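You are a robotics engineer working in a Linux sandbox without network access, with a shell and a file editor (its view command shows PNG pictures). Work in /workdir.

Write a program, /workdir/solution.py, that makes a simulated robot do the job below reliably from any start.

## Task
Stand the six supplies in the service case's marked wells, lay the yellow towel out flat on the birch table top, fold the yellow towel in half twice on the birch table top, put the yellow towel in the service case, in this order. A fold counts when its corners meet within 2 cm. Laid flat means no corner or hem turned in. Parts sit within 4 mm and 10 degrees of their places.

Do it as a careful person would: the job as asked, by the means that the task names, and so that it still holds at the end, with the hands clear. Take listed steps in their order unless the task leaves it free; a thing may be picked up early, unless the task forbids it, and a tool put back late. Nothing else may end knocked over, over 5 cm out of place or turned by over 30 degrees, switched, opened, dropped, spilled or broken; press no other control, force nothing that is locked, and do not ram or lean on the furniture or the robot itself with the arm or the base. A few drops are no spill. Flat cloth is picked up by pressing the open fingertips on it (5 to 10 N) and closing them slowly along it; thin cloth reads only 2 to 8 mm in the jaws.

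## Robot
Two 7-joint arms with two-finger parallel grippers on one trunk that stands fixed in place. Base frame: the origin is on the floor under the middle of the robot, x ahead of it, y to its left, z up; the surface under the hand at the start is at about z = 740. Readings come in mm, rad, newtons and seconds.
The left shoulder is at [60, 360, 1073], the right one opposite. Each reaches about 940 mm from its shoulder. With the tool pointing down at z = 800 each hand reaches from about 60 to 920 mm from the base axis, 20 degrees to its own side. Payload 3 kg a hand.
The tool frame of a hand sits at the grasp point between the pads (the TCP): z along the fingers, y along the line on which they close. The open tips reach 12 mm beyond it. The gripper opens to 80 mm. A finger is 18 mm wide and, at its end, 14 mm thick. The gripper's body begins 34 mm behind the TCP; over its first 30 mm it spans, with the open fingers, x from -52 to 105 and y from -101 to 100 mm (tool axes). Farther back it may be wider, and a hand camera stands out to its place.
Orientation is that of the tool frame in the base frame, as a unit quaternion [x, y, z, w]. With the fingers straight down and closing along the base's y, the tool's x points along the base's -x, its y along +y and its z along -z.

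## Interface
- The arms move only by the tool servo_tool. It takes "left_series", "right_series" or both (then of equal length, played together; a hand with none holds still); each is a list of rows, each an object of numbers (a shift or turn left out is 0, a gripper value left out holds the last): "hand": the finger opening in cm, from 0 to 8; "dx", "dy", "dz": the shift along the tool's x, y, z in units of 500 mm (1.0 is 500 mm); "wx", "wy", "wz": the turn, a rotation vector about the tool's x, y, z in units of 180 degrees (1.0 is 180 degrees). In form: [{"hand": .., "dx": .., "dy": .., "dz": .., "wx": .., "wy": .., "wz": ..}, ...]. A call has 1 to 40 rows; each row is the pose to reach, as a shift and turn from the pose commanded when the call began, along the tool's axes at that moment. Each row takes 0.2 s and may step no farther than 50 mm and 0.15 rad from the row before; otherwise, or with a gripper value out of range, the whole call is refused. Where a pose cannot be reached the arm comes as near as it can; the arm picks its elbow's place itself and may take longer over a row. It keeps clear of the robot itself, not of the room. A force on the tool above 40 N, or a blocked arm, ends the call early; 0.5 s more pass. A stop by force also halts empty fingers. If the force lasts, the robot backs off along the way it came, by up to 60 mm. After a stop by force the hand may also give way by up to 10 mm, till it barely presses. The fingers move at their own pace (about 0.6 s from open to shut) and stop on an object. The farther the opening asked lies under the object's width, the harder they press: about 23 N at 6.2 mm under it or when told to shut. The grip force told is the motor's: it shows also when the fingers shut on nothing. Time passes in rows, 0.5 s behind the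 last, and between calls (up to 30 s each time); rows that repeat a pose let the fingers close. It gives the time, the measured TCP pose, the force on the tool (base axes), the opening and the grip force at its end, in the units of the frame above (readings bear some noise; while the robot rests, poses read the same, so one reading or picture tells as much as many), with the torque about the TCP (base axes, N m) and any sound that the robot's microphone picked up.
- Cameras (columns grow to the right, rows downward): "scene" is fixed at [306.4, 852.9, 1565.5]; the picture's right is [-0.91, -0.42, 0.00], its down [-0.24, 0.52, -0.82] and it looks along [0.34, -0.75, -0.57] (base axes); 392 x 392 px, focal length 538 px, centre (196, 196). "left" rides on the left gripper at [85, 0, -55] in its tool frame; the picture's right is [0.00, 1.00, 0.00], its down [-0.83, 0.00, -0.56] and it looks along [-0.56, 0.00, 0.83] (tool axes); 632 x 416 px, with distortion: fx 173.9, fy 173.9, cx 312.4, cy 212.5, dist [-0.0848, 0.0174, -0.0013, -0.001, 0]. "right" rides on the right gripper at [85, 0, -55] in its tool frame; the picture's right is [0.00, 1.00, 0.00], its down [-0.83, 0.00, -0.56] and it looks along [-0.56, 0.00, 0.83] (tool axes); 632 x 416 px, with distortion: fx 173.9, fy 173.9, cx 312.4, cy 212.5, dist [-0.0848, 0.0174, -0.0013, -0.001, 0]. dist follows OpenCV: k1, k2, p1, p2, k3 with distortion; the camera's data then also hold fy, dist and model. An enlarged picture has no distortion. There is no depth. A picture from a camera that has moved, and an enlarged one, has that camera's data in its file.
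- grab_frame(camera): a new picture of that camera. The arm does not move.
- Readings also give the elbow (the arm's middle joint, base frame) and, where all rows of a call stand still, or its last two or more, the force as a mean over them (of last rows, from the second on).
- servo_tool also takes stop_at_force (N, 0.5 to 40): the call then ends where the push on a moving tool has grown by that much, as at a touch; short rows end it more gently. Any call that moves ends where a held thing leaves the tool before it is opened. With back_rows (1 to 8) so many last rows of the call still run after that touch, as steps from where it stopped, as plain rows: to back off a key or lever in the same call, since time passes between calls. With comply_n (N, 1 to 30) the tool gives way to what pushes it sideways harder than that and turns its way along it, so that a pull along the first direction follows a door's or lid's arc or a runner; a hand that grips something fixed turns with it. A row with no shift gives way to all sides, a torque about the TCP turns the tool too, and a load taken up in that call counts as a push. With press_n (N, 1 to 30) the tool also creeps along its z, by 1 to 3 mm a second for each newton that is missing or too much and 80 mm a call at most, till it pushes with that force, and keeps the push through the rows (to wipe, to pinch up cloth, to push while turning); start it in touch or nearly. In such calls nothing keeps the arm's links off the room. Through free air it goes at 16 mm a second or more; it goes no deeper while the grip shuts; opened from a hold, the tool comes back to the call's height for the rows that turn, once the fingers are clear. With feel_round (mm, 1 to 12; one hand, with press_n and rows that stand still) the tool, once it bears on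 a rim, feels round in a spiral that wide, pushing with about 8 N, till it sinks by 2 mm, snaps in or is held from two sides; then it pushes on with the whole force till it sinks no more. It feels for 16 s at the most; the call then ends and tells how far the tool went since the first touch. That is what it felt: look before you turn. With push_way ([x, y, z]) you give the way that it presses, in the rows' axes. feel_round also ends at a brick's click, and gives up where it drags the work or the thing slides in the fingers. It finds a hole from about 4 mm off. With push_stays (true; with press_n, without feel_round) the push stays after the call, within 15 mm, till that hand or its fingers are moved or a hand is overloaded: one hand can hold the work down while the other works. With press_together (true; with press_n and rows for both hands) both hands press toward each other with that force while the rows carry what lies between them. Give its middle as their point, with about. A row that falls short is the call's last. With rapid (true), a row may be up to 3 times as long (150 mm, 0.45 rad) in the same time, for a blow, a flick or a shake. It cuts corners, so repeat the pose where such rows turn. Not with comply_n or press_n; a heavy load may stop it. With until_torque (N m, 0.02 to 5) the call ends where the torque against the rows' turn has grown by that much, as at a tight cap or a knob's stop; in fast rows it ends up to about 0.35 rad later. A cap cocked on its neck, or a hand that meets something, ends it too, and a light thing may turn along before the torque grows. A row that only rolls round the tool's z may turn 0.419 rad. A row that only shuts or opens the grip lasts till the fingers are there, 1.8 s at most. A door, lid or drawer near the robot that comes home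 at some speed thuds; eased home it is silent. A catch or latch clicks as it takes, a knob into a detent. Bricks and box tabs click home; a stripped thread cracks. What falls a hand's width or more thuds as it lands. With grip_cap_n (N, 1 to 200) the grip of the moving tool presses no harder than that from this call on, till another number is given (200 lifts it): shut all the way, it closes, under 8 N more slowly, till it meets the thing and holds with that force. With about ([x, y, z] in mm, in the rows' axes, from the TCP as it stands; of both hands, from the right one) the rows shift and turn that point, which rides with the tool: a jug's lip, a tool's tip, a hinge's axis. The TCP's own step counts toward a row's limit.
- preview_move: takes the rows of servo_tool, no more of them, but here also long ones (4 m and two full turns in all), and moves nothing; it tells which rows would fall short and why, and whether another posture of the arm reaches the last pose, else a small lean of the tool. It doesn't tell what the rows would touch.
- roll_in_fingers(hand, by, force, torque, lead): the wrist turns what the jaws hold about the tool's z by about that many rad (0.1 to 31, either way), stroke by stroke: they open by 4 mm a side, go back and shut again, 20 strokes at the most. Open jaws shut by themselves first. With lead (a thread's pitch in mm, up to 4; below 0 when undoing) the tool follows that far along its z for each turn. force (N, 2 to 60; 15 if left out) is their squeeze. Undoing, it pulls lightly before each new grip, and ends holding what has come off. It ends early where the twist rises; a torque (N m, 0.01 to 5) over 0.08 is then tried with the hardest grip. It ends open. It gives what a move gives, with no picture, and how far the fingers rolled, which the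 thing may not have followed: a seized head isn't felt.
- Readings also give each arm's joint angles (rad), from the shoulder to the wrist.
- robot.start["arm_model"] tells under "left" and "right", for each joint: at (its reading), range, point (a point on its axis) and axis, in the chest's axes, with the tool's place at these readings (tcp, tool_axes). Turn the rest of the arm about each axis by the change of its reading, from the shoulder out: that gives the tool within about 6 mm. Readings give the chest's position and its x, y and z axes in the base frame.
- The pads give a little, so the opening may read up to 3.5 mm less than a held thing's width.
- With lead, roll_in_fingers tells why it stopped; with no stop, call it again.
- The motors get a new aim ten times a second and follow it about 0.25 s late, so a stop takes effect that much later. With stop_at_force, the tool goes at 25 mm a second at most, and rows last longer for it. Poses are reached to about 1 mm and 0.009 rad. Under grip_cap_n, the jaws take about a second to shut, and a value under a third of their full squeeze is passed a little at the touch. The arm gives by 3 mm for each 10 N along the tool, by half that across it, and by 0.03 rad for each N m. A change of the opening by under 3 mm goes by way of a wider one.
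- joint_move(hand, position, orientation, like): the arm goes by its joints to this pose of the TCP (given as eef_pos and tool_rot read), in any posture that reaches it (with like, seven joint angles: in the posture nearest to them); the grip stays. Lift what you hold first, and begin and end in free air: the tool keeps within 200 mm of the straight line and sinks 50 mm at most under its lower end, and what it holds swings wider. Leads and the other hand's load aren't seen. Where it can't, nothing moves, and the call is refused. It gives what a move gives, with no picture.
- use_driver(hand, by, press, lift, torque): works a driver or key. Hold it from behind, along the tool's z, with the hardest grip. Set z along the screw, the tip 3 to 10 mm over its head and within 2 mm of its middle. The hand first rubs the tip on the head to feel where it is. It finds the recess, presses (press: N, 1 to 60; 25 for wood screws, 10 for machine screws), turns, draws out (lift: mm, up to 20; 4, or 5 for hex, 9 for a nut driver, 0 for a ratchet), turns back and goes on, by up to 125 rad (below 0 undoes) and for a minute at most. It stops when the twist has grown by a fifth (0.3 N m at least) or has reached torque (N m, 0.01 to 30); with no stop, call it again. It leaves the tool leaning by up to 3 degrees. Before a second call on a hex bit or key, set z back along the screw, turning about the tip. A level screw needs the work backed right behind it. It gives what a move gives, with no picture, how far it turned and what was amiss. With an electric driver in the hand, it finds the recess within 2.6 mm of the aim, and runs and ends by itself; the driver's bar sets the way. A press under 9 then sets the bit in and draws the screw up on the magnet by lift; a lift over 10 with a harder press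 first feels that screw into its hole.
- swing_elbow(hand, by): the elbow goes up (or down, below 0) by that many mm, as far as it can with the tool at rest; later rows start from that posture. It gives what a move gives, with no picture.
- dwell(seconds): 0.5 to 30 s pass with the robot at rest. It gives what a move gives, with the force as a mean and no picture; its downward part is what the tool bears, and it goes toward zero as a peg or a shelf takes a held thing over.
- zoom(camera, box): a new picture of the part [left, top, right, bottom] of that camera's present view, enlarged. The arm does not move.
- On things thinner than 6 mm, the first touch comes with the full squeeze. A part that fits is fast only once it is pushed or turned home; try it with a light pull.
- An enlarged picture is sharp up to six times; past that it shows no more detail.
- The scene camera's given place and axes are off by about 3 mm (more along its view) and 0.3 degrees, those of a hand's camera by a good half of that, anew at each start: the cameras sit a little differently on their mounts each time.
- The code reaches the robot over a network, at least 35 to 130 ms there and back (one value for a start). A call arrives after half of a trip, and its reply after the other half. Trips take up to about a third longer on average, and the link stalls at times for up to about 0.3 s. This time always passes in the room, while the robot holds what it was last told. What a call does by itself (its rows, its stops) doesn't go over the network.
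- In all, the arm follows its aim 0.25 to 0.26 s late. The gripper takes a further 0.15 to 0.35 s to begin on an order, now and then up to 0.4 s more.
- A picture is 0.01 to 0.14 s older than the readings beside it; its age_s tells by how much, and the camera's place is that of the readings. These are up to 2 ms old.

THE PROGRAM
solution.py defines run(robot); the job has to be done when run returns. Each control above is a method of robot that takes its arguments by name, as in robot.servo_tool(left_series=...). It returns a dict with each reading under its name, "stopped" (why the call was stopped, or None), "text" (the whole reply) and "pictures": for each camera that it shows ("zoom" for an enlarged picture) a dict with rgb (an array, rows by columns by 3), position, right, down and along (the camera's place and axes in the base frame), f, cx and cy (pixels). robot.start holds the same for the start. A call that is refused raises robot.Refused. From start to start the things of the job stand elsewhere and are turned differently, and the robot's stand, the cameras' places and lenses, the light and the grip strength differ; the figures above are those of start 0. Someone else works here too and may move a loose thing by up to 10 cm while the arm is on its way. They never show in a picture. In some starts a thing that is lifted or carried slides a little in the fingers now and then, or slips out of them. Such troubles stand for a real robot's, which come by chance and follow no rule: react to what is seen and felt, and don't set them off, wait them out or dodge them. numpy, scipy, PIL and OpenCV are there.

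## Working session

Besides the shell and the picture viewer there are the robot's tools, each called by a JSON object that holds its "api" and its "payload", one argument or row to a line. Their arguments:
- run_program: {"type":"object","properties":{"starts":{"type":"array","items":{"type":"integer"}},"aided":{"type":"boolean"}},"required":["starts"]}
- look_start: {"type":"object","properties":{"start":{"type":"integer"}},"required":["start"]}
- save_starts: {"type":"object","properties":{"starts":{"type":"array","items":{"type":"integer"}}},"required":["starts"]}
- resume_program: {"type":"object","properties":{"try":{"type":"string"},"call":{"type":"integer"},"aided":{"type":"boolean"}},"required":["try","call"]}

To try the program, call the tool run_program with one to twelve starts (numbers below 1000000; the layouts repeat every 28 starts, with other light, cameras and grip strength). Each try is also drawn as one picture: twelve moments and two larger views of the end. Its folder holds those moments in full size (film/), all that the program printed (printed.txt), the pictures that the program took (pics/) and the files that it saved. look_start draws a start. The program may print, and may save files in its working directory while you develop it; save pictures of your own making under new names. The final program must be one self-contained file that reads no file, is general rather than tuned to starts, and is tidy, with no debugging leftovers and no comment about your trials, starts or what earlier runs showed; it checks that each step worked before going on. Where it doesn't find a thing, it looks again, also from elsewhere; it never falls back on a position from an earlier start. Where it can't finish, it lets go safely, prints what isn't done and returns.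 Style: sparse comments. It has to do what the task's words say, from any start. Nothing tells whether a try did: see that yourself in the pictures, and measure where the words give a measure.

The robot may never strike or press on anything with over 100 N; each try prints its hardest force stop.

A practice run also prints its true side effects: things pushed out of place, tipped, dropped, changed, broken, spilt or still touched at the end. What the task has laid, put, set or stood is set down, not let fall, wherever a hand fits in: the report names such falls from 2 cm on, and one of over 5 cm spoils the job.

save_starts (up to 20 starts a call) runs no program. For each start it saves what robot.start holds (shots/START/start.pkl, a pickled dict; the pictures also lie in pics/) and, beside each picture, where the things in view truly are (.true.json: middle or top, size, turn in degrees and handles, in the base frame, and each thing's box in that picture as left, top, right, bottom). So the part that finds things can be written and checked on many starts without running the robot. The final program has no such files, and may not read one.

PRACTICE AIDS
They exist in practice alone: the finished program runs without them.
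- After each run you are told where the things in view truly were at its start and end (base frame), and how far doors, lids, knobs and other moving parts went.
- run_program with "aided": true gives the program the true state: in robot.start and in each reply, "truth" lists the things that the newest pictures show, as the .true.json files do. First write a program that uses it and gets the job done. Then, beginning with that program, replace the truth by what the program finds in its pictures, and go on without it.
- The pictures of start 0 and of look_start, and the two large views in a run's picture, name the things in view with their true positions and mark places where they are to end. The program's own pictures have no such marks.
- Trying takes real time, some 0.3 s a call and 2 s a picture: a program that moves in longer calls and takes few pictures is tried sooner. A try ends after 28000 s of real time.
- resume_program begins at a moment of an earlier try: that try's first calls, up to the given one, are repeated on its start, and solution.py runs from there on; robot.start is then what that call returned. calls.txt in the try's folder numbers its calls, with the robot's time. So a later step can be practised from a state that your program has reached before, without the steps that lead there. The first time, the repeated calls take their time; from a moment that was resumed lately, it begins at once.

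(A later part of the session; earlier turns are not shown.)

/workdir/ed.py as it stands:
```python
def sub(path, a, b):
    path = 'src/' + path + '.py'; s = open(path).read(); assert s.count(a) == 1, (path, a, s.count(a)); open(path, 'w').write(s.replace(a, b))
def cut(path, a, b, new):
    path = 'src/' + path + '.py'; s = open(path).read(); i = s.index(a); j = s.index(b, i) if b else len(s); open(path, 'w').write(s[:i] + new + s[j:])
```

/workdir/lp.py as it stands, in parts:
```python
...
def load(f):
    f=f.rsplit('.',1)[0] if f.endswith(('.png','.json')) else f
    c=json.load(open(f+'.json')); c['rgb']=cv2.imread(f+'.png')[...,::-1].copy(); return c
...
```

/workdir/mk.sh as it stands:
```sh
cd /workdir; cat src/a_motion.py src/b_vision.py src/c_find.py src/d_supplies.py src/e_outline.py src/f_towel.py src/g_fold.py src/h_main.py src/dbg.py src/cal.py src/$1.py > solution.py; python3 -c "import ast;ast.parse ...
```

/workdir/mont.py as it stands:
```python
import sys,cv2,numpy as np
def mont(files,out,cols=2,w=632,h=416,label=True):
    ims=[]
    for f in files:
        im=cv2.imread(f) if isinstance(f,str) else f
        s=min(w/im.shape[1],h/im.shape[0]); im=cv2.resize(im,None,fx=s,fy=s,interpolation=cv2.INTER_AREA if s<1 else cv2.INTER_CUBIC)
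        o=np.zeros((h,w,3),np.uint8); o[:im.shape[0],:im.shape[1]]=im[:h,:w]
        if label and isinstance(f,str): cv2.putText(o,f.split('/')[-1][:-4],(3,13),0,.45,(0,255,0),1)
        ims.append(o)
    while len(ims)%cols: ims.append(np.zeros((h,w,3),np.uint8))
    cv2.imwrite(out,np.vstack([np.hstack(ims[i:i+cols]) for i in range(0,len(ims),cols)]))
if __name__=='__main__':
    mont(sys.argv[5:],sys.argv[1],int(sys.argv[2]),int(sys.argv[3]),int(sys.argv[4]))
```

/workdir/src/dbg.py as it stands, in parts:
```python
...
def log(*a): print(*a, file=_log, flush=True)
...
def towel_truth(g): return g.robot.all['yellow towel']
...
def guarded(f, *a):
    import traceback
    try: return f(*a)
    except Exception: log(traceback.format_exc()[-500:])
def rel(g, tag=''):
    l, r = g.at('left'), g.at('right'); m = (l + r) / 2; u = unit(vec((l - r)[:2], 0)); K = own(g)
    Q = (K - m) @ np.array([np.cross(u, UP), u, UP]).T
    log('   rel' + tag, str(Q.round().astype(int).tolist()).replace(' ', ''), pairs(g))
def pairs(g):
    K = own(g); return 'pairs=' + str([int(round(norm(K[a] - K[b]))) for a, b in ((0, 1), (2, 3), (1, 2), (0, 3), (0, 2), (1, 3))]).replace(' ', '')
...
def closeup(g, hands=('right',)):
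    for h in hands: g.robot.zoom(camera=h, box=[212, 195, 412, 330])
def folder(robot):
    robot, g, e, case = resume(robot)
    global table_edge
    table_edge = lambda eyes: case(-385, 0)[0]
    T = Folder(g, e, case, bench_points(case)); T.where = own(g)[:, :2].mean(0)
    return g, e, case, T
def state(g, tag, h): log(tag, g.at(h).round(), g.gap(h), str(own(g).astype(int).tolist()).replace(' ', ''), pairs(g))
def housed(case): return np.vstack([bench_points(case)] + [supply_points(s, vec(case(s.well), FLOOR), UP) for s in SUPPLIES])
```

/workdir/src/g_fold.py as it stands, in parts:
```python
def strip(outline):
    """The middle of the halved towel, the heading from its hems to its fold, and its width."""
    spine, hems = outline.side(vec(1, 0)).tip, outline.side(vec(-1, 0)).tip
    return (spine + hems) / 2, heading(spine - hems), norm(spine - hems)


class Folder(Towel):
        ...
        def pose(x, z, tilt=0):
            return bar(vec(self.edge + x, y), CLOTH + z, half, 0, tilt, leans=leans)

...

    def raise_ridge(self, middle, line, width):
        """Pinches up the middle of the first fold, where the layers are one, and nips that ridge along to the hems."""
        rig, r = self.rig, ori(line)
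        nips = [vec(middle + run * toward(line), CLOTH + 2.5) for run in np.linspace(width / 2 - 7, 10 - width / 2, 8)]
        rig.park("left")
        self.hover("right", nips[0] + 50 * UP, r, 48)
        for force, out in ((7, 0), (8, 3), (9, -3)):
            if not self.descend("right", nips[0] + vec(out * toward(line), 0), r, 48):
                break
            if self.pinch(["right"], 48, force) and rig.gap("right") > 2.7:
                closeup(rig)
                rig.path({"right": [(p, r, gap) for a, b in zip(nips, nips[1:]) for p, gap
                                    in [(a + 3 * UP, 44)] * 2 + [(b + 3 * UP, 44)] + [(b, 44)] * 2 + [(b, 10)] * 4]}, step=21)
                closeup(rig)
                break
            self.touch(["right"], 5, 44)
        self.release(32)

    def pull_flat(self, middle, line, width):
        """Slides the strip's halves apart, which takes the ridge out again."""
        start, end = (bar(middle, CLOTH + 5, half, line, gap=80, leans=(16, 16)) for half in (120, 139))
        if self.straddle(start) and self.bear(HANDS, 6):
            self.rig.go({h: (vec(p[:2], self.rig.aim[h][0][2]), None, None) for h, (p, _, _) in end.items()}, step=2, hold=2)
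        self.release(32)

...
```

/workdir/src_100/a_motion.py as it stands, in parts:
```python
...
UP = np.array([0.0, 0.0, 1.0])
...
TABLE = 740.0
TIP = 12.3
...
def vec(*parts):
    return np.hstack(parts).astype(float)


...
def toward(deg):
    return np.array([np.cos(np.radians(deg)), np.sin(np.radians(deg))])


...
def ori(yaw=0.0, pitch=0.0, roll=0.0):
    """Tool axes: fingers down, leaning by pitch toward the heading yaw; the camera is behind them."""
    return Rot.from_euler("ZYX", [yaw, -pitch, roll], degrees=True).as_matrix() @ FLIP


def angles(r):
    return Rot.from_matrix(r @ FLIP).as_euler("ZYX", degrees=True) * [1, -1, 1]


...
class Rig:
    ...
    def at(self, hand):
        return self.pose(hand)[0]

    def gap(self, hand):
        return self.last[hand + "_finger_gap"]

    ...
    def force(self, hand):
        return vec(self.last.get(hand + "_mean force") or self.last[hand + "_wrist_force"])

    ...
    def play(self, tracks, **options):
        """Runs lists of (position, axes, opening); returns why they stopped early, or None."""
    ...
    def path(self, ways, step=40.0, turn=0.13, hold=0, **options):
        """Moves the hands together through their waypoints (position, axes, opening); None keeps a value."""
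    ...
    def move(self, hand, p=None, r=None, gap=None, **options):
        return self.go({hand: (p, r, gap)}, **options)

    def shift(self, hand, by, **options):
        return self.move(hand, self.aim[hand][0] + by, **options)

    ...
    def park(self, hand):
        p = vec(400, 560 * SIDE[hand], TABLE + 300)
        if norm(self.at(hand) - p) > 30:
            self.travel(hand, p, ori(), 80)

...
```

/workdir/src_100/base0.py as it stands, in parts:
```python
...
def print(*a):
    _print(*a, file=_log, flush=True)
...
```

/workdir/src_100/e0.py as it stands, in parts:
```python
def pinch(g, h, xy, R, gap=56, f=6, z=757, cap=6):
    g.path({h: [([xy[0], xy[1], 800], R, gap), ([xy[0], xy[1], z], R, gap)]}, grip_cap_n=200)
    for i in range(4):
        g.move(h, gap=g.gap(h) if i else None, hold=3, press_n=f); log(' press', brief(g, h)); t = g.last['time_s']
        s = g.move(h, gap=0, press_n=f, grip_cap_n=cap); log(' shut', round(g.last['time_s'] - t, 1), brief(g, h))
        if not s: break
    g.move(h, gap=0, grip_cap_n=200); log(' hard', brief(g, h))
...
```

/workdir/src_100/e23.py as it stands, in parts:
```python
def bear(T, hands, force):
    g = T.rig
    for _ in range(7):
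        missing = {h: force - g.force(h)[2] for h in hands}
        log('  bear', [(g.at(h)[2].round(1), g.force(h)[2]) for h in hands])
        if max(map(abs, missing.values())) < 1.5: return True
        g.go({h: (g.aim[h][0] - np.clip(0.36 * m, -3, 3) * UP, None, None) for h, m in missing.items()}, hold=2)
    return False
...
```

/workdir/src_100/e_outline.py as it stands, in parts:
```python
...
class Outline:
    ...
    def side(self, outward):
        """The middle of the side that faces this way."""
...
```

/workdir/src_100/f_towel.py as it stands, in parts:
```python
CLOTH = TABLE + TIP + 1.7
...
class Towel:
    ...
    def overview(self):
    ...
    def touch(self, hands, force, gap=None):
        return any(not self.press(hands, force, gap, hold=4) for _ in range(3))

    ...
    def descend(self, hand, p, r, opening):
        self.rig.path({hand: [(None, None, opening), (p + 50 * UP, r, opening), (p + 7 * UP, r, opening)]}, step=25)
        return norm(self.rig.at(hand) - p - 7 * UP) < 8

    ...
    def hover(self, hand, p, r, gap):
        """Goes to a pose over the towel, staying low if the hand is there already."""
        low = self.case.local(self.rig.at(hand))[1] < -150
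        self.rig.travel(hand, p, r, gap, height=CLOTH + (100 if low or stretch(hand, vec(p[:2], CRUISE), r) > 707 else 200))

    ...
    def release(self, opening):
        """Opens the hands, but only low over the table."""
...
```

View /workdir/v/a.png

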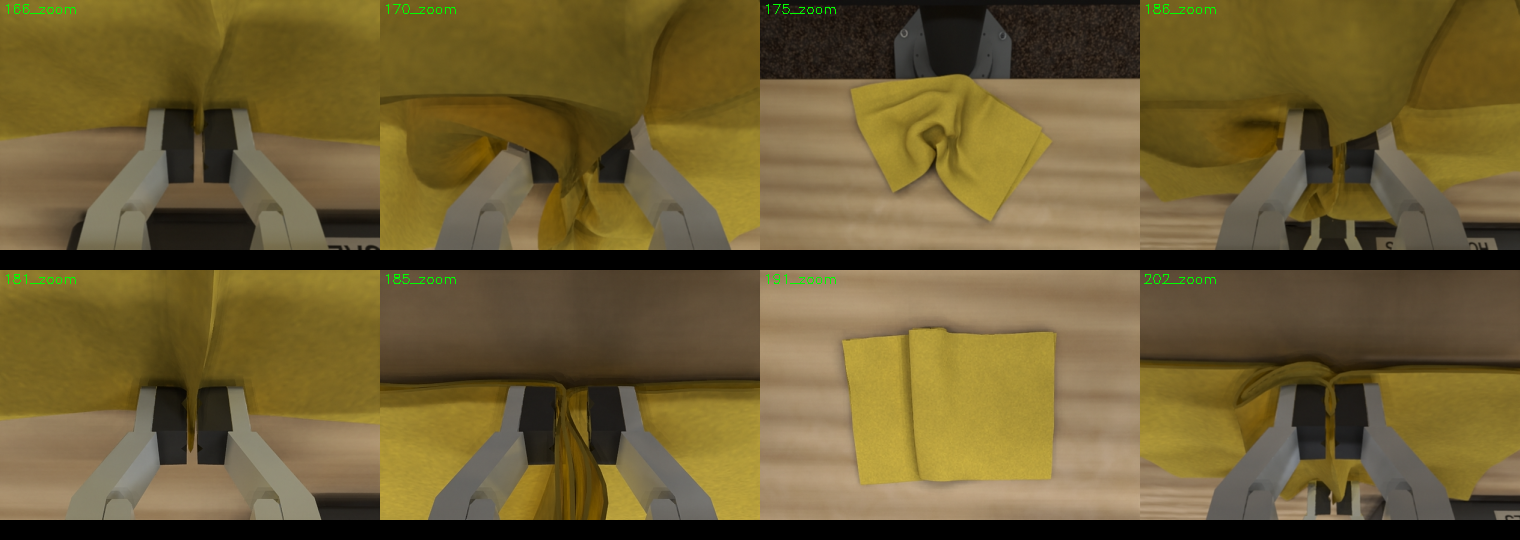

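```bash
cd /workdir; python3 - <<'E'
from ed import *
cut('g_fold','    def raise_ridge(self','    def pull_flat(self','''    def nip(self, p, r, opening, force):
        """Pinches up both layers at p; a single layer is smoothed out again."""
        both = self.descend("right", p, r, opening) and self.pinch(["right"], opening, force) and self.rig.gap("right") > 2.7
        closeup(self.rig); rel(self.rig)
        if not both:
            self.touch(["right"], 5, opening)
        return both

    def raise_ridge(self, middle, line, width):
        """Pinches up the middle of the first fold, where the layers are one, and nips that ridge along to the hems."""
        rig, r = self.rig, ori(line)
        nips = [vec(middle + run * toward(line), CLOTH + 2) for run in np.linspace(width / 2 - 7, 12 - width / 2, 5)]
        rig.park("left")
        self.hover("right", nips[0] + 50 * UP, r, 48)
        if any(self.nip(nips[0] + vec(out * toward(line), 0), r, 48, force) for force, out in ((7, 0), (8, 3), (9, -3))):
            for p in nips[1:]:
                self.nip(p, r, 37, 7)
        self.release(32)

''')
E
sh mk.sh e31
```

```text
(no output)
```

{"api": "resume_program", "payload": {
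  "try": "100_start0",
  "call": 121,
  "aided": true
}}

```text
start 0: the program ran to its end; ended at 634 s after 188 calls; force stops 0; side effects: none; picture: runs/105_start0/film.png
truly, at the start (base frame, mm): air duster can middle [828.0, 158.0, 789.0], turned -57.0 degrees; screen cleaner bottle middle [848.0, -76.0, 781.0], turned 119.0 degrees; foam swab tube middle [849.0, 237.0, 782.0], turned -38.0 degrees; thermal paste jar middle [776.0, -109.0, 763.0], turned -56.0 degrees; fan oil bottle middle [833.0, -10.0, 773.0], turned 117.0 degrees; solder coil tube middle [869.0, 47.0, 776.0], turned 113.0 degrees; yellow towel middle [671.0, -217.0, 762.0], its own corners [[778.0, -180.0, 751.0], [730.0, -235.0, 741.0], [642.0, -309.0, 751.0], [615.0, -114.0, 741.0]], 19% lying open; birch table top top [711.0, 15.0, 740.0], turned 90.0 degrees; service case top [671.0, 47.0, 747.0], turned 90.0 degrees; tube amplifier chassis middle [691.0, 565.0, 799.0], turned -90.0 degrees; preamp tube middle [699.0, 777.0, 782.0], turned -10.0 degrees; blue t-shirt middle [556.0, -604.0, 781.0], its own corners (two of the hem, then the upper outer ends) [[420.0, -560.0, 742.0], [556.0, -586.0, 741.0], [470.0, -680.0, 743.0], [486.0, -525.0, 741.0]], the middle of its top edge [695.0, -612.0, 749.0], 13% lying open
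truly, at the end (base frame, mm): air duster can middle [828.0, 158.0, 789.0], turned -57.0 degrees; screen cleaner bottle middle [848.0, -76.0, 781.0], turned 119.0 degrees; foam swab tube middle [849.0, 237.0, 782.0], turned -38.0 degrees; thermal paste jar middle [776.0, -109.0, 763.0], turned -56.0 degrees; fan oil bottle middle [833.0, -10.0, 773.0], turned 117.0 degrees; solder coil tube middle [869.0, 47.0, 776.0], turned 113.0 degrees; yellow towel middle [449.0, -15.0, 742.0], its own corners [[356.0, -159.0, 748.0], [359.0, -163.0, 747.0], [394.0, 152.0, 741.0], [393.0, 149.0, 742.0]], 52% lying open; birch table top top [711.0, 15.0, 740.0], turned 90.0 degrees; service case top [671.0, 47.0, 747.0], turned 90.0 degrees; service case middle [671.0, 90.0, 756.0], turned -90.0 degrees; tube amplifier chassis middle [691.0, 565.0, 799.0], turned -90.0 degrees; amplifier knob middle [621.0, 365.0, 749.0], turned -130.0 degrees; amplifier knob middle [621.0, 305.0, 749.0], turned -65.0 degrees; amplifier knob middle [677.0, 365.0, 749.0], turned -30.0 degrees
```

```bash
cd /workdir; cat > zz.py <<'E'
import sys,glob,os,re
# zz.py run cols w h i,j,k : montage of the zooms taken after the resume (indices; default all)
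d=sorted(glob.glob(f'runs/{sys.argv[1]}_*'))[0]
z=sorted(glob.glob(d+'/pics/*_zoom.png'),key=lambda f:int(os.path.basename(f).split('_')[0]))
L=[l for l in open(d+'/calls.txt') if re.match(r'\s*\d+',l)]
k=max(i for i,l in enumerate(L) if 'grab_frame' in l and 'dwell' in L[min(i+1,len(L)-1)])
z=z[-sum('zoom' in l for l in L[k:]):]
print(len(z))
if len(sys.argv)>5: z=[z[int(i)] for i in sys.argv[5].split(',')]
os.system(f'python3 mont.py v/a.png {" ".join(sys.argv[2:5])} '+' '.join(z))
E
grep -v "^view" runs/105*/log.txt | cut -c1-200; python3 zz.py 105 5 300 215
```

```text
edge 286.0 296.0
 folded? [160.7 320.6] 0.964 pairs=[2,3,317,316,318,315]
 pinch right 7 [1. 0. 0.] [502.   2. 754.] 3.3
   rel [[-156,-414,-150],[-157,-414,-152],[-103,-106,-156],[-103,-108,-154]] pairs=[2,3,313,311,313,311]
 pinch right 7 [1. 0. 0.] [464.  -0. 754.] 3.0
   rel [[-107,-420,-149],[-112,-423,-149],[-77,-114,-156],[-77,-121,-154]] pairs=[6,7,311,300,307,304]
 pinch right 7 [1. 0. 0.] [432.  -1. 754.] 2.7
   rel [[-72,-420,-149],[-76,-429,-148],[-55,-121,-156],[-52,-136,-154]] pairs=[10,15,309,285,300,294]
 pinch right 7 [ 1.  0. -0.] [396.  -1. 755.] 3.1
   rel [[-37,-418,-148],[-35,-429,-147],[-34,-125,-156],[-37,-141,-154]] pairs=[11,17,304,277,293,288]
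 pinch right 7 [ 1.  0. -0.] [362.  -2. 755.] 2.8
   rel [[0,-418,-147],[7,-430,-147],[-10,-127,-156],[-14,-142,-154]] pairs=[14,16,304,276,291,289]
 zipped [156. 156. 149. 152.] [-142. -155.  155.  140.]
  bear [(np.float64(756.7), np.float64(4.76)), (np.float64(756.5), np.float64(5.37))]
 folded? [158.5 323.9] 0.975 pairs=[4,6,318,314,317,315]
 pinch right 7 [0. 0. 0.] [511.  -3. 754.] 3.2
   rel [[-163,-409,-148],[-162,-411,-150],[-102,-107,-156],[-106,-111,-154]] pairs=[3,5,309,304,308,305]
 pinch right 7 [ 0.  0. -0.] [474.  -3. 754.] 6.4
   rel [[-122,-417,-148],[-119,-418,-150],[-76,-120,-156],[-80,-123,-154]] pairs=[4,6,301,296,300,297]
 pinch right 7 [ 0. -0.  0.] [440.  -4. 754.] 4.4
   rel [[-82,-418,-149],[-79,-420,-151],[-49,-134,-155],[-49,-154,-153]] pairs=[4,20,288,266,286,268]
 pinch right 7 [ 0. -0.  0.] [406.  -4. 754.] 6.0
   rel [[-45,-418,-150],[-42,-420,-151],[-29,-141,-156],[-31,-162,-154]] pairs=[4,21,279,256,277,258]
 pinch right 7 [0. 0. 0.] [373.  -3. 755.] 6.3
   rel [[-13,-411,-150],[-10,-413,-151],[-6,-139,-156],[-7,-159,-155]] pairs=[4,19,274,253,272,254]
 zipped [138. 154. 134. 141.] [-138. -143.  143.  124.]
  bear [(np.float64(756.8), np.float64(5.26)), (np.float64(756.7), np.float64(5.39))]
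 folded? [160.1 323.9] 0.957 pairs=[7,17,317,296,314,300]
 pinch right 7 [-3.  0.  0.] [517. -12. 754.] 4.2
   rel [[-172,-403,-148],[-168,-407,-150],[-95,-106,-155],[-103,-121,-154]] pairs=[6,17,309,290,306,293]
 pinch right 7 [-3.  0.  0.] [483. -10. 754.] 4.6
   rel [[-133,-409,-149],[-128,-413,-150],[-71,-119,-155],[-79,-134,-154]] pairs=[6,17,299,280,297,283]
 pinch right 7 [-3.  0.  0.] [448.  -9. 754.] 5.6
   rel [[-97,-411,-149],[-94,-415,-151],[-49,-130,-155],[-55,-146,-153]] pairs=[6,17,289,269,285,272]
 pinch right 7 [-3. -0.  0.] [415.  -7. 754.] 4.6
   rel [[-63,-414,-149],[-59,-418,-151],[-29,-139,-155],[-34,-152,-153]] pairs=[6,14,281,264,277,268]
 pinch right 7 [-3. -0. -0.] [381.  -5. 755.] 3.2
   rel [[-26,-418,-150],[-23,-421,-152],[-9,-142,-156],[-11,-154,-154]] pairs=[5,13,279,264,276,267]
 zipped [148. 157. 143. 143.] [-147. -148.  146.  134.]
  bear [(np.float64(756.8), np.float64(5.58)), (np.float64(756.5), np.float64(5.2))]
 folded? [158.7 324.1] 0.97 pairs=[4,6,316,314,319,311]
 pinch right 7 [-4. -0. -0.] [519. -19. 754.] 3.6
   rel [[-172,-407,-149],[-171,-405,-151],[-88,-108,-155],[-92,-112,-154]] pairs=[3,6,309,306,311,304]
 pinch right 7 [-4.  0.  0.] [484. -18. 755.] 5.4
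   rel [[-133,-411,-150],[-133,-409,-152],[-64,-121,-156],[-68,-126,-155]] pairs=[3,6,296,293,298,291]
 pinch right 7 [-4.  0.  0.] [451. -15. 755.] 5.8
   rel [[-96,-404,-151],[-99,-405,-153],[-41,-130,-156],[-45,-135,-155]] pairs=[4,6,281,273,279,276]
 pinch right 7 [-4.  0.  0.] [416. -14. 754.] 11.0
   rel [[-65,-405,-150],[-63,-405,-152],[-21,-138,-156],[-24,-143,-154]] pairs=[3,6,270,265,270,265]
 pinch right 7 [-4. -0.  0.] [382. -11. 755.] 11.6
   rel [[-26,-408,-148],[-23,-414,-149],[3,-142,-156],[1,-146,-155]] pairs=[7,5,273,263,268,269]
 zipped [135. 151. 138. 145.] [-132. -138.  147.  143.]
  bear [(np.float64(756.9), np.float64(6.32)), (np.float64(756.7), np.float64(5.66))]
 folded? [158.5 321.3] 0.972 pairs=[5,3,317,310,313,314]
 folded? [158.5 321.3] 0.973 pairs=[5,3,317,310,313,314]
False False
40
```

View /workdir/v/a.png

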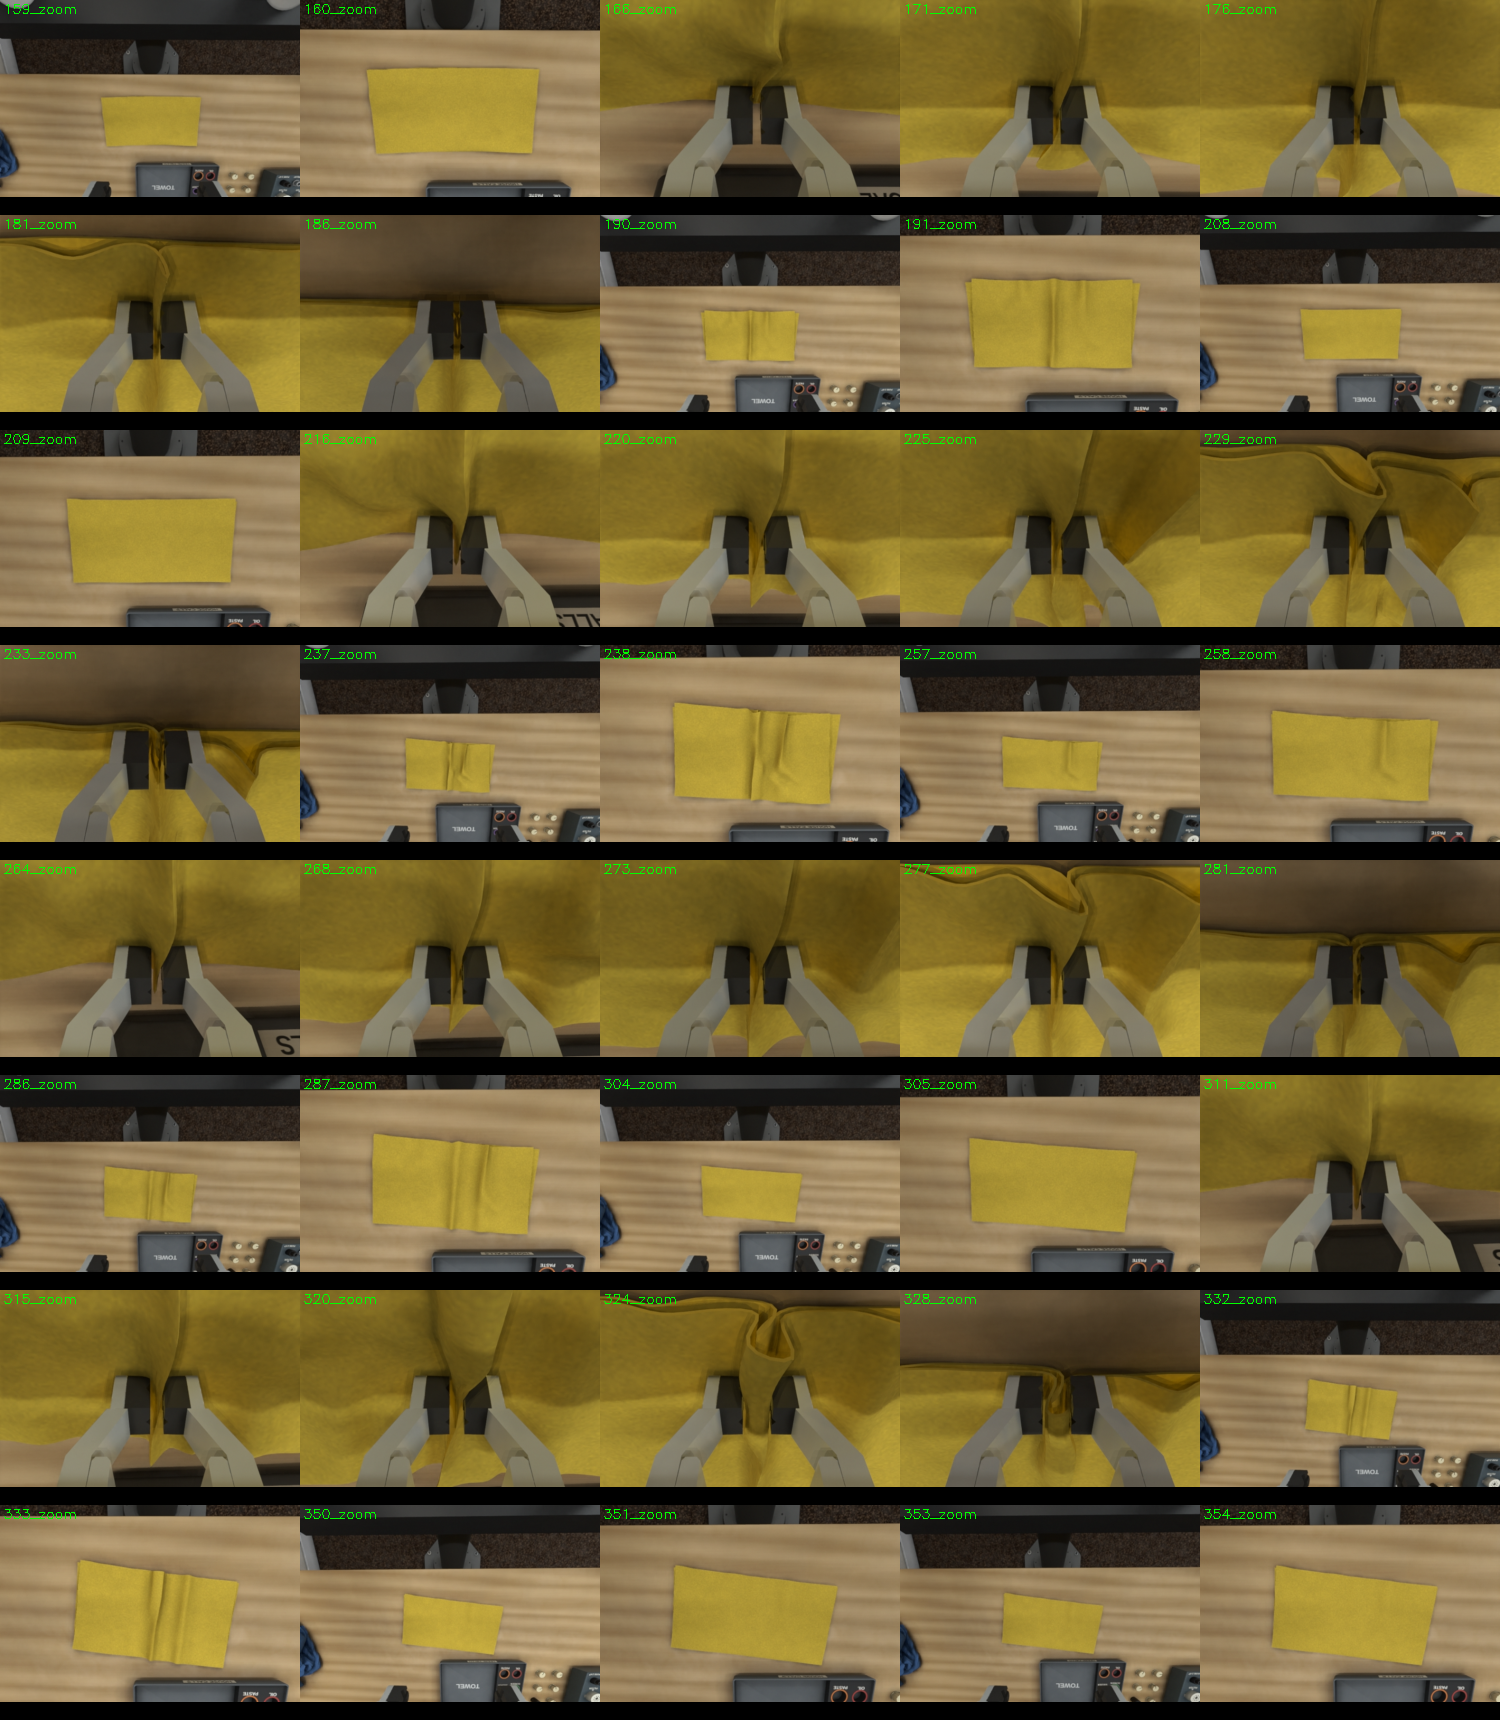

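```bash
cd /workdir; cat > src/e32.py <<'E'
def run(robot):
    g, e, case, T = folder(robot); T.obstacles = housed(case); T.where = vec(towel_truth(g)['centre'][:2])
    def go():
        middle, line, width = strip(T.overview()); h = 'right'; r = ori(line); g.park('left')
        def spot(col, inset, z): return vec(middle + (inset - width / 2) * toward(line) + 19.8 * col * toward(line + 90), z)
        def slow(col, inset, opening, force):
            T.descend(h, spot(col, inset, CLOTH), r, opening); T.touch([h], force, opening)
            for a, b in ((opening, 22), (22, 0)):
                p = g.aim[h][0]
                g.play({h: [(p, r, gap) for gap in np.arange(a - 2, b - 0.1, -2)] + [(p, r, b)] * 2}, press_n=force)
                closeup(g); log(col, opening, force, g.gap(h), g.at(h)[2], pairs(g))
            T.touch([h], force, opening); g.shift(h, 30 * UP); closeup(g); log(' reopened', pairs(g))
        T.hover(h, spot(0, 12, CLOTH + 50), r, 48)
        slow(-4, 14, 50, 8); slow(4, 14, 56, 8)
        T.descend(h, spot(0, -22, CLOTH - 3), r, 0); T.bear([h], 3)
        g.move(h, vec(spot(0, 11, 0)[:2], g.aim[h][0][2]), step=3); closeup(g)
        g.move(h, spot(0, -20, CLOTH + 4), gap=60); closeup(g); closeup(g)
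        slow(0, 28, 48, 8)
    guarded(go)
E
sh mk.sh e32
```

```text
(no output)
```

{"api": "resume_program", "payload": {
  "try": "100_start0",
  "call": 121,
  "aided": true
}}

```text
start 0: the program ran to its end; ended at 374 s after 50 calls; force stops 0; side effects: none; picture: runs/106_start0/film.png
truly, at the start (base frame, mm): air duster can middle [828.0, 158.0, 789.0], turned -57.0 degrees; screen cleaner bottle middle [848.0, -76.0, 781.0], turned 119.0 degrees; foam swab tube middle [849.0, 237.0, 782.0], turned -38.0 degrees; thermal paste jar middle [776.0, -109.0, 763.0], turned -56.0 degrees; fan oil bottle middle [833.0, -10.0, 773.0], turned 117.0 degrees; solder coil tube middle [869.0, 47.0, 776.0], turned 113.0 degrees; yellow towel middle [671.0, -217.0, 762.0], its own corners [[778.0, -180.0, 751.0], [730.0, -235.0, 741.0], [642.0, -309.0, 751.0], [615.0, -114.0, 741.0]], 19% lying open; birch table top top [711.0, 15.0, 740.0], turned 90.0 degrees; service case top [671.0, 47.0, 747.0], turned 90.0 degrees; tube amplifier chassis middle [691.0, 565.0, 799.0], turned -90.0 degrees; preamp tube middle [699.0, 777.0, 782.0], turned -10.0 degrees; blue t-shirt middle [556.0, -604.0, 781.0], its own corners (two of the hem, then the upper outer ends) [[420.0, -560.0, 742.0], [556.0, -586.0, 741.0], [470.0, -680.0, 743.0], [486.0, -525.0, 741.0]], the middle of its top edge [695.0, -612.0, 749.0], 13% lying open
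truly, at the end (base frame, mm): air duster can middle [828.0, 158.0, 789.0], turned -57.0 degrees; screen cleaner bottle middle [848.0, -76.0, 781.0], turned 119.0 degrees; foam swab tube middle [849.0, 237.0, 782.0], turned -38.0 degrees; thermal paste jar middle [776.0, -109.0, 763.0], turned -56.0 degrees; fan oil bottle middle [833.0, -10.0, 773.0], turned 117.0 degrees; solder coil tube middle [869.0, 47.0, 776.0], turned 113.0 degrees; yellow towel middle [422.0, 0.0, 743.0], its own corners [[344.0, -141.0, 749.0], [352.0, -154.0, 747.0], [348.0, 155.0, 741.0], [335.0, 133.0, 741.0]], 50% lying open; birch table top top [711.0, 15.0, 740.0], turned 90.0 degrees; service case top [671.0, 47.0, 747.0], turned 90.0 degrees; service case middle [671.0, 90.0, 756.0], turned -90.0 degrees; amplifier knob middle [621.0, 305.0, 749.0], turned -65.0 degrees; tube amplifier chassis middle [691.0, 565.0, 799.0], turned -90.0 degrees; amplifier knob middle [621.0, 365.0, 749.0], turned -130.0 degrees; amplifier knob middle [677.0, 305.0, 749.0], turned -110.0 degrees; amplifier knob middle [677.0, 365.0, 749.0], turned -30.0 degrees
```

```bash
cd /workdir; grep -v "^view" runs/106*/log.txt | cut -c1-200; python3 zz.py 106 3 420 290 2,3,4,5,6,7,8,9,10,11,12,13
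```

```text
edge 286.0 296.0
-4 50 8 22.1 754.7 pairs=[5,13,300,284,295,289]
-4 50 8 2.8 754.7 pairs=[14,23,300,269,286,283]
 reopened pairs=[2,23,311,295,312,294]
4 56 8 21.3 754.9 pairs=[3,30,303,278,305,276]
4 56 8 2.4 754.9 pairs=[2,31,303,275,304,274]
 reopened pairs=[2,24,311,295,312,294]
  bear [(np.float64(752.3), np.float64(2.93))]
0 48 8 21.4 755.1 pairs=[4,28,300,273,297,276]
0 48 8 2.4 754.7 pairs=[17,28,300,262,286,276]
 reopened pairs=[15,26,309,274,296,288]
14
```

View /workdir/v/a.png

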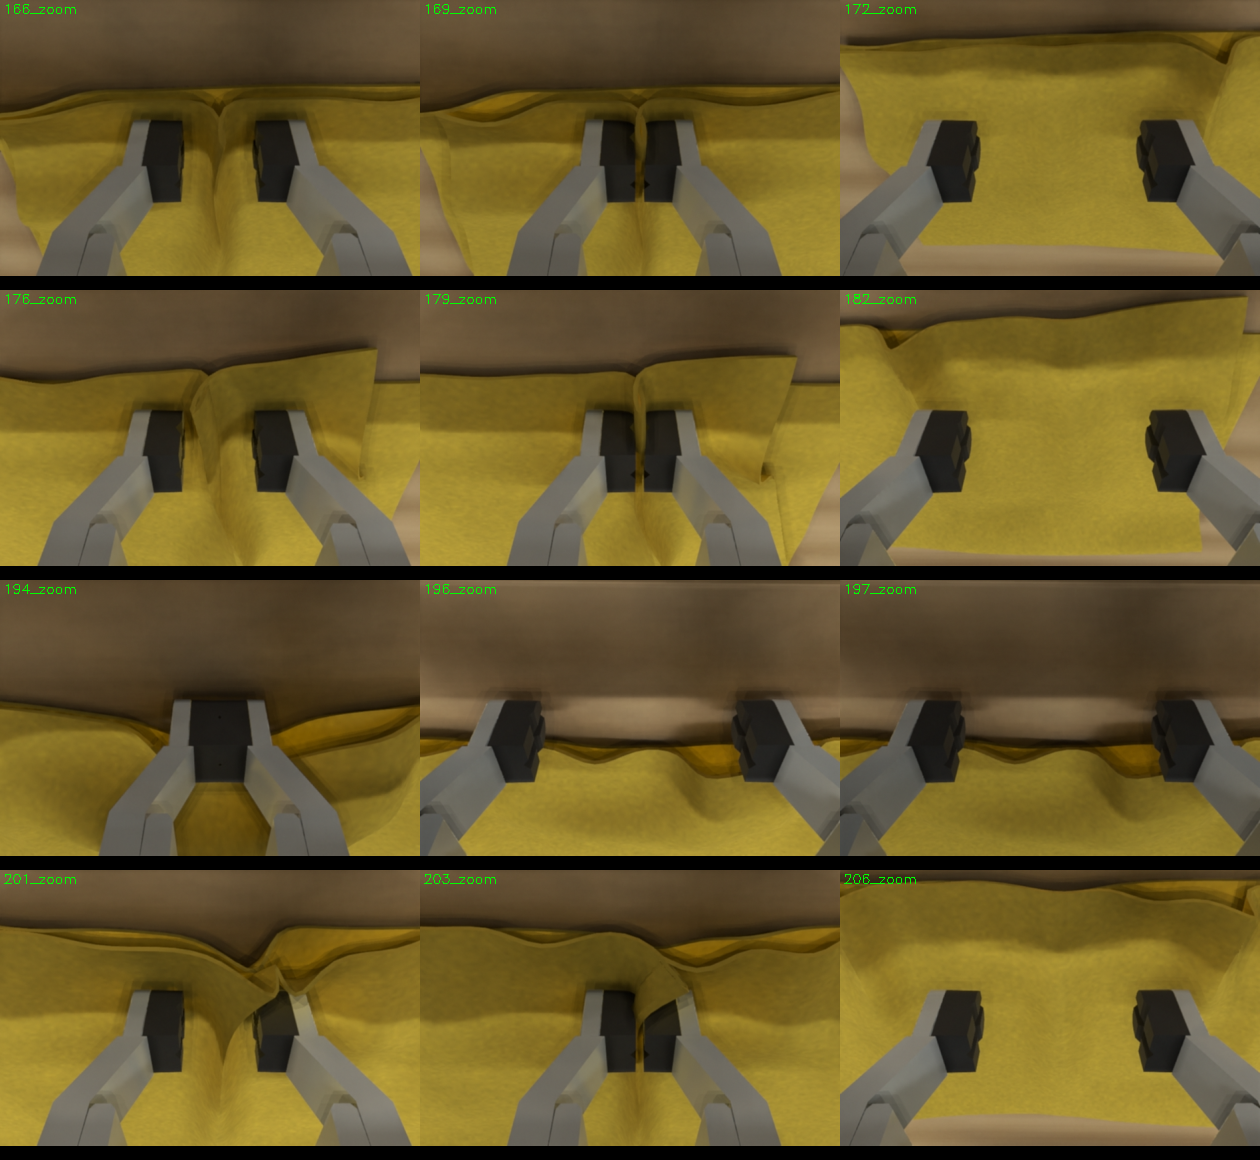

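```bash
cd /workdir; cat > src/e33.py <<'E'
def run(robot):
    g, e, case, T = folder(robot); T.obstacles = housed(case); T.where = vec(towel_truth(g)['centre'][:2])
    def go():
        o = T.overview(); middle, line, width = strip(o); h = 'right'; g.park('left')
        for s, depth in ((-1, 23), (1, 42)):
            end = o.side(vec(0, s)); tip = end.tip - (width / 2 - 20) * toward(line)
            r = ori(line, 0, -s * 110 / depth)
            sweep = [(vec(tip + (depth - gap / 2) * end.inward, CLOTH + 4), r, gap) for gap in np.linspace(depth + 8, 0, 16)]
            T.hover(h, sweep[0][0] + 50 * UP, r, depth + 8); g.move(h, *sweep[0], step=15); T.bear([h], 8); closeup(g)
            log(g.last[h + '_moment'], angles(g.pose(h)[1]))
            sunk = (g.aim[h][0] - sweep[0][0])[2]
            for part in (sweep[:10], sweep[10:]):
                g.play({h: [(p + sunk * UP, r, gap) for p, r, gap in part + part[-1:] * 3]}); closeup(g); state(g, ' taken', h)
            g.shift(h, vec(15 * end.inward, 35), step=8); closeup(g); state(g, ' up', h)
            g.shift(h, -vec(15 * end.inward, 33), step=8); T.release(30)
    guarded(go)
E
sh mk.sh e33
```

```text
(no output)
```

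{"api": "resume_program", "payload": {
  "try": "100_start0",
  "call": 121,
  "aided": true
}}

```text
start 0: the program ran to its end; ended at 351 s after 40 calls; force stops 0; side effects: none; picture: runs/107_start0/film.png
truly, at the start (base frame, mm): air duster can middle [828.0, 158.0, 789.0], turned -57.0 degrees; screen cleaner bottle middle [848.0, -76.0, 781.0], turned 119.0 degrees; foam swab tube middle [849.0, 237.0, 782.0], turned -38.0 degrees; thermal paste jar middle [776.0, -109.0, 763.0], turned -56.0 degrees; fan oil bottle middle [833.0, -10.0, 773.0], turned 117.0 degrees; solder coil tube middle [869.0, 47.0, 776.0], turned 113.0 degrees; yellow towel middle [671.0, -217.0, 762.0], its own corners [[778.0, -180.0, 751.0], [730.0, -235.0, 741.0], [642.0, -309.0, 751.0], [615.0, -114.0, 741.0]], 19% lying open; birch table top top [711.0, 15.0, 740.0], turned 90.0 degrees; service case top [671.0, 47.0, 747.0], turned 90.0 degrees; tube amplifier chassis middle [691.0, 565.0, 799.0], turned -90.0 degrees; preamp tube middle [699.0, 777.0, 782.0], turned -10.0 degrees; blue t-shirt middle [556.0, -604.0, 781.0], its own corners (two of the hem, then the upper outer ends) [[420.0, -560.0, 742.0], [556.0, -586.0, 741.0], [470.0, -680.0, 743.0], [486.0, -525.0, 741.0]], the middle of its top edge [695.0, -612.0, 749.0], 13% lying open
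truly, at the end (base frame, mm): air duster can middle [828.0, 158.0, 789.0], turned -57.0 degrees; screen cleaner bottle middle [848.0, -76.0, 781.0], turned 119.0 degrees; foam swab tube middle [849.0, 237.0, 782.0], turned -38.0 degrees; thermal paste jar middle [776.0, -109.0, 763.0], turned -56.0 degrees; fan oil bottle middle [833.0, -10.0, 773.0], turned 117.0 degrees; solder coil tube middle [869.0, 47.0, 776.0], turned 113.0 degrees; yellow towel middle [420.0, -1.0, 743.0], its own corners [[353.0, -152.0, 749.0], [351.0, -153.0, 748.0], [344.0, 124.0, 742.0], [344.0, 128.0, 750.0]], 49% lying open; birch table top top [711.0, 15.0, 740.0], turned 90.0 degrees; service case top [671.0, 47.0, 747.0], turned 90.0 degrees; service case middle [671.0, 90.0, 756.0], turned -90.0 degrees; amplifier knob middle [621.0, 305.0, 749.0], turned -65.0 degrees; amplifier knob middle [621.0, 365.0, 749.0], turned -130.0 degrees; amplifier knob middle [677.0, 305.0, 749.0], turned -110.0 degrees; amplifier knob middle [677.0, 365.0, 749.0], turned -30.0 degrees; tube amplifier chassis middle [691.0, 565.0, 799.0], turned -90.0 degrees; fuse cap middle [733.0, 305.0, 753.0], turned -90.0 degrees
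```

```bash
cd /workdir; grep -v "^view" runs/107*/log.txt | cut -c1-200; python3 zz.py 107 4 390 270 2,3,4,5,6,7,8,9
```

```text
edge 286.0 296.0
  bear [(np.float64(754.4), np.float64(8.33))]
[-0.23, 0.05, 0.03] [0.79723922 0.14582303 4.47025925]
 taken [ 375. -144.  754.] 13.8 [[354,-149,744],[353,-149,742],[350,159,741],[351,157,743]] pairs=[2,3,308,306,308,306]
 taken [ 375. -137.  755.] 7.5 [[354,-139,744],[353,-138,742],[350,159,741],[351,157,743]] pairs=[2,3,297,296,298,295]
 up [ 373. -123.  786.] 2.7 [[353,-122,776],[352,-122,774],[350,159,741],[351,157,743]] pairs=[2,3,283,281,283,281]
  bear [(np.float64(753.9), np.float64(6.94))]
[0.12, 0.04, 0.05] [ 1.14537237 -0.02405122 -2.40582868]
 taken [373. 126. 754.] 19.4 [[353,-152,749],[351,-153,748],[352,135,741],[353,134,746]] pairs=[2,5,288,286,287,287]
 taken [372. 118. 754.] 7.6 [[353,-152,749],[351,-153,748],[352,121,741],[353,121,746]] pairs=[2,5,274,273,273,274]
 up [372. 100. 786.] 7.4 [[353,-153,749],[351,-153,748],[352,102,773],[353,103,777]] pairs=[2,4,256,258,256,258]
10
```

View /workdir/v/a.png

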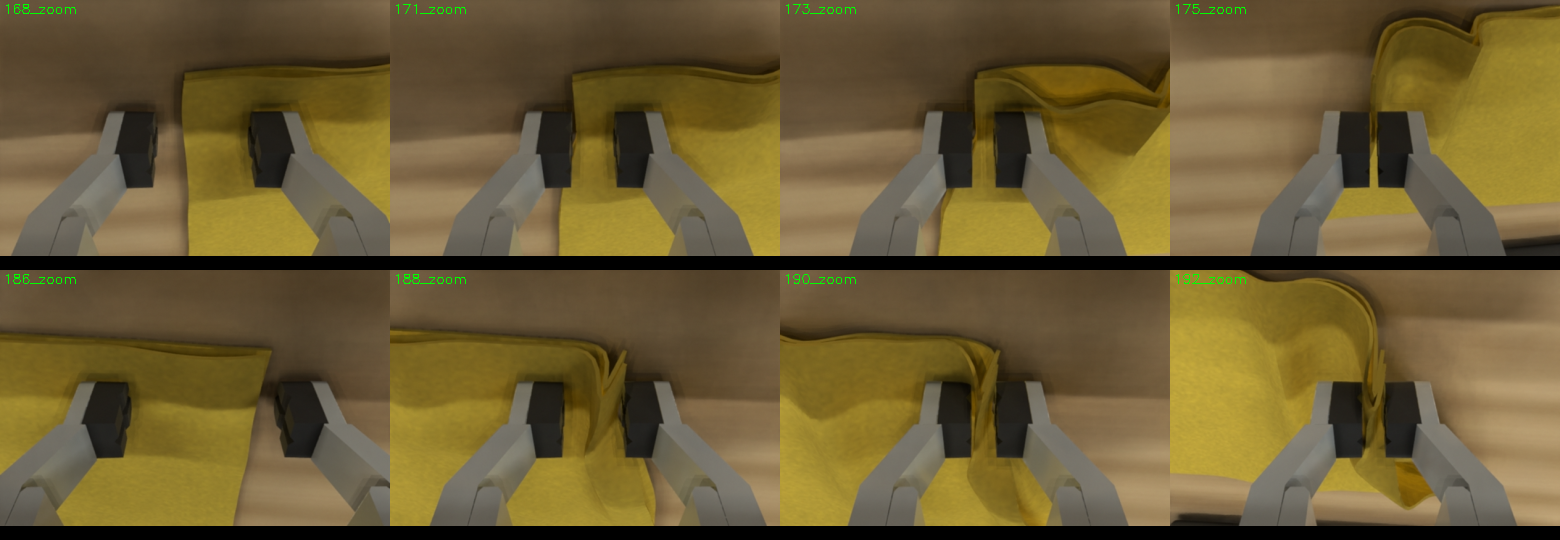

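```bash
cd /workdir; python3 - <<'E'
import pickle,numpy as np
s=pickle.load(open('shots/0/start.pkl','rb'))
m=s['arm_model']
for h in ('left',):
    print({k:v for k,v in m[h].items() if k!='joints'} if isinstance(m[h],dict) else '')
    for j in (m[h]['joints'] if isinstance(m[h],dict) else m[h]): print(j)
E
sed -n '/^def bench_points/,/^class /p;/^def clearance/,/^def /p' src/d_supplies.py | head -60
```

```text
{'at': [-0.74264, -0.30002, 0.01239, 2.57314, 0.00471, 0.86848, -0.73391], 'range': [[-2.86234, 2.86234], [-1.72788, 1.72788], [-2.86234, 2.86234], [0.10472, 3.03687], [-2.86234, 2.86234], [-0.57596, 3.12414], [-3.64774, 2.07694]], 'point': [[60.0, 360.0, 0.0], [60.0, 360.0, 0.0], [-8.8, 296.8, 301.9], [50.0, 349.4, 326.3], [307.5, 581.1, 141.2], [307.5, 581.1, 141.2], [372.8, 640.0, 34.2]], 'axis': [[0.0, 0.0, -1.0], [-0.6762, 0.7367, 0.0], [0.2177, 0.1998, -0.9553], [-0.6674, 0.7447, 0.0037], [-0.5668, -0.5112, 0.646], [-0.6697, 0.7426, 0.0], [0.0, 0.0, 1.0]], 'slides': [False, False, False, False, False, False, False], 'tcp': [372.8, 640.0, -65.8], 'tool_axes': [[-1.0, 0.0001, 0.0], [0.0001, 1.0, 0.0], [0.0, 0.0, -1.0]]}
def clearance(p, r, gap, points):
    local = (points[norm(points - p) < 170] - p) @ r
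    local[:, 1] = abs(local[:, 1])
    boxes = hand_boxes(gap)[:, :, None]
    return norm(np.maximum(np.maximum(boxes[:, 0] - local, local - boxes[:, 1]), 0)).min(initial=50)


def supply_points(supply, foot, axis):
def bench_points(case):
    """Room to keep out of: the case, the parts beside its wells and the leaflet that leans behind the supplies."""
    x, y = grid(vec(0, 5), 400, 10).reshape(-1, 2).T
    inside = (abs(x) <= 100) & (abs(y) <= 145)
    z = np.select([x >= 245, (y >= 195) & (x > -70), inside & (abs(x) < 95) & (abs(y + 45) < 95), inside],
                  [TABLE + (x - 240) * 1.6, TABLE + np.where(x > 90, 64, 28), FLOOR - 2, RIM])
    return np.c_[case(np.c_[x, y]), z][z > 0]


def first_choice(options):
    return max(options, key=lambda option: option[0], default=(None, None))


def merit(hand, p, r, gap, points):
    """Rates a pose by the room around the hand and the ease of the arm; None if it will not do."""
    if not (in_reach(hand, p, r) and in_reach(hand, vec(p[:2], CRUISE), r)):
        return None
    room = clearance(p, r, gap, points)
    strain = 0.1 * max(stretch(hand, p, r) - 685, 0) + 0.004 * abs(wrist_turn(hand, p, angles(r)[0]) + 30)
    return 20 + min(room, 10) - strain - 0.035 * abs(angles(r)[1]) if room > 1.5 else None


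class Supplies:Traceback (most recent call last):
  File "<stdin>", line 6, in <module>
KeyError: 'joints'
```

```bash
cd /workdir && cat > src/e33.py <<'E'
def run(robot):
    g, e, case, T = folder(robot); T.obstacles = housed(case); T.where = vec(towel_truth(g)['centre'][:2])
    def go():
        o = T.overview(); middle, line, width = strip(o); h = 'right'; g.park('left')
        for s, run, lean in ((-1, 20, 0), (1, 22, 12), (-1, width - 20, -12), (1, width - 17, 0)):
            end = o.side(vec(0, s)); pin = end.tip + (run - width / 2) * toward(line) + 23 * end.inward
            def pose(gap, roll, z):
                r = ori(line, lean, s * roll)
                return vec(pin, z) + s * gap / 2 * r[:, 1] - TIP * r[:, 2], r, gap
            first = pose(31, -2.8, TABLE + 8)
            T.hover(h, first[0] + 50 * UP, *first[1:]); g.move(h, *first, step=15); T.bear([h], 8)
            z = TABLE + 8 + (g.aim[h][0] - first[0])[2]
            for a, b in (((31, -2.8), (17, -3)), ((17, -3), (13, 16)), ((13, 16), (0, 16))):
                part = [pose(*q, z) for q in np.linspace(a, b, 8)]
                g.play({h: part + part[-1:] * 2}); closeup(g); state(g, f' {g.force(h)[2]} {g.last[h + "_moment"][0]}', h)
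            g.shift(h, vec(15 * end.inward, 25), step=8); closeup(g); state(g, ' up', h)
            g.shift(h, -vec(30 * end.inward, 22), step=8); T.release(30)
    guarded(go)
E
sh mk.sh e33
```

```text
(no output)
```

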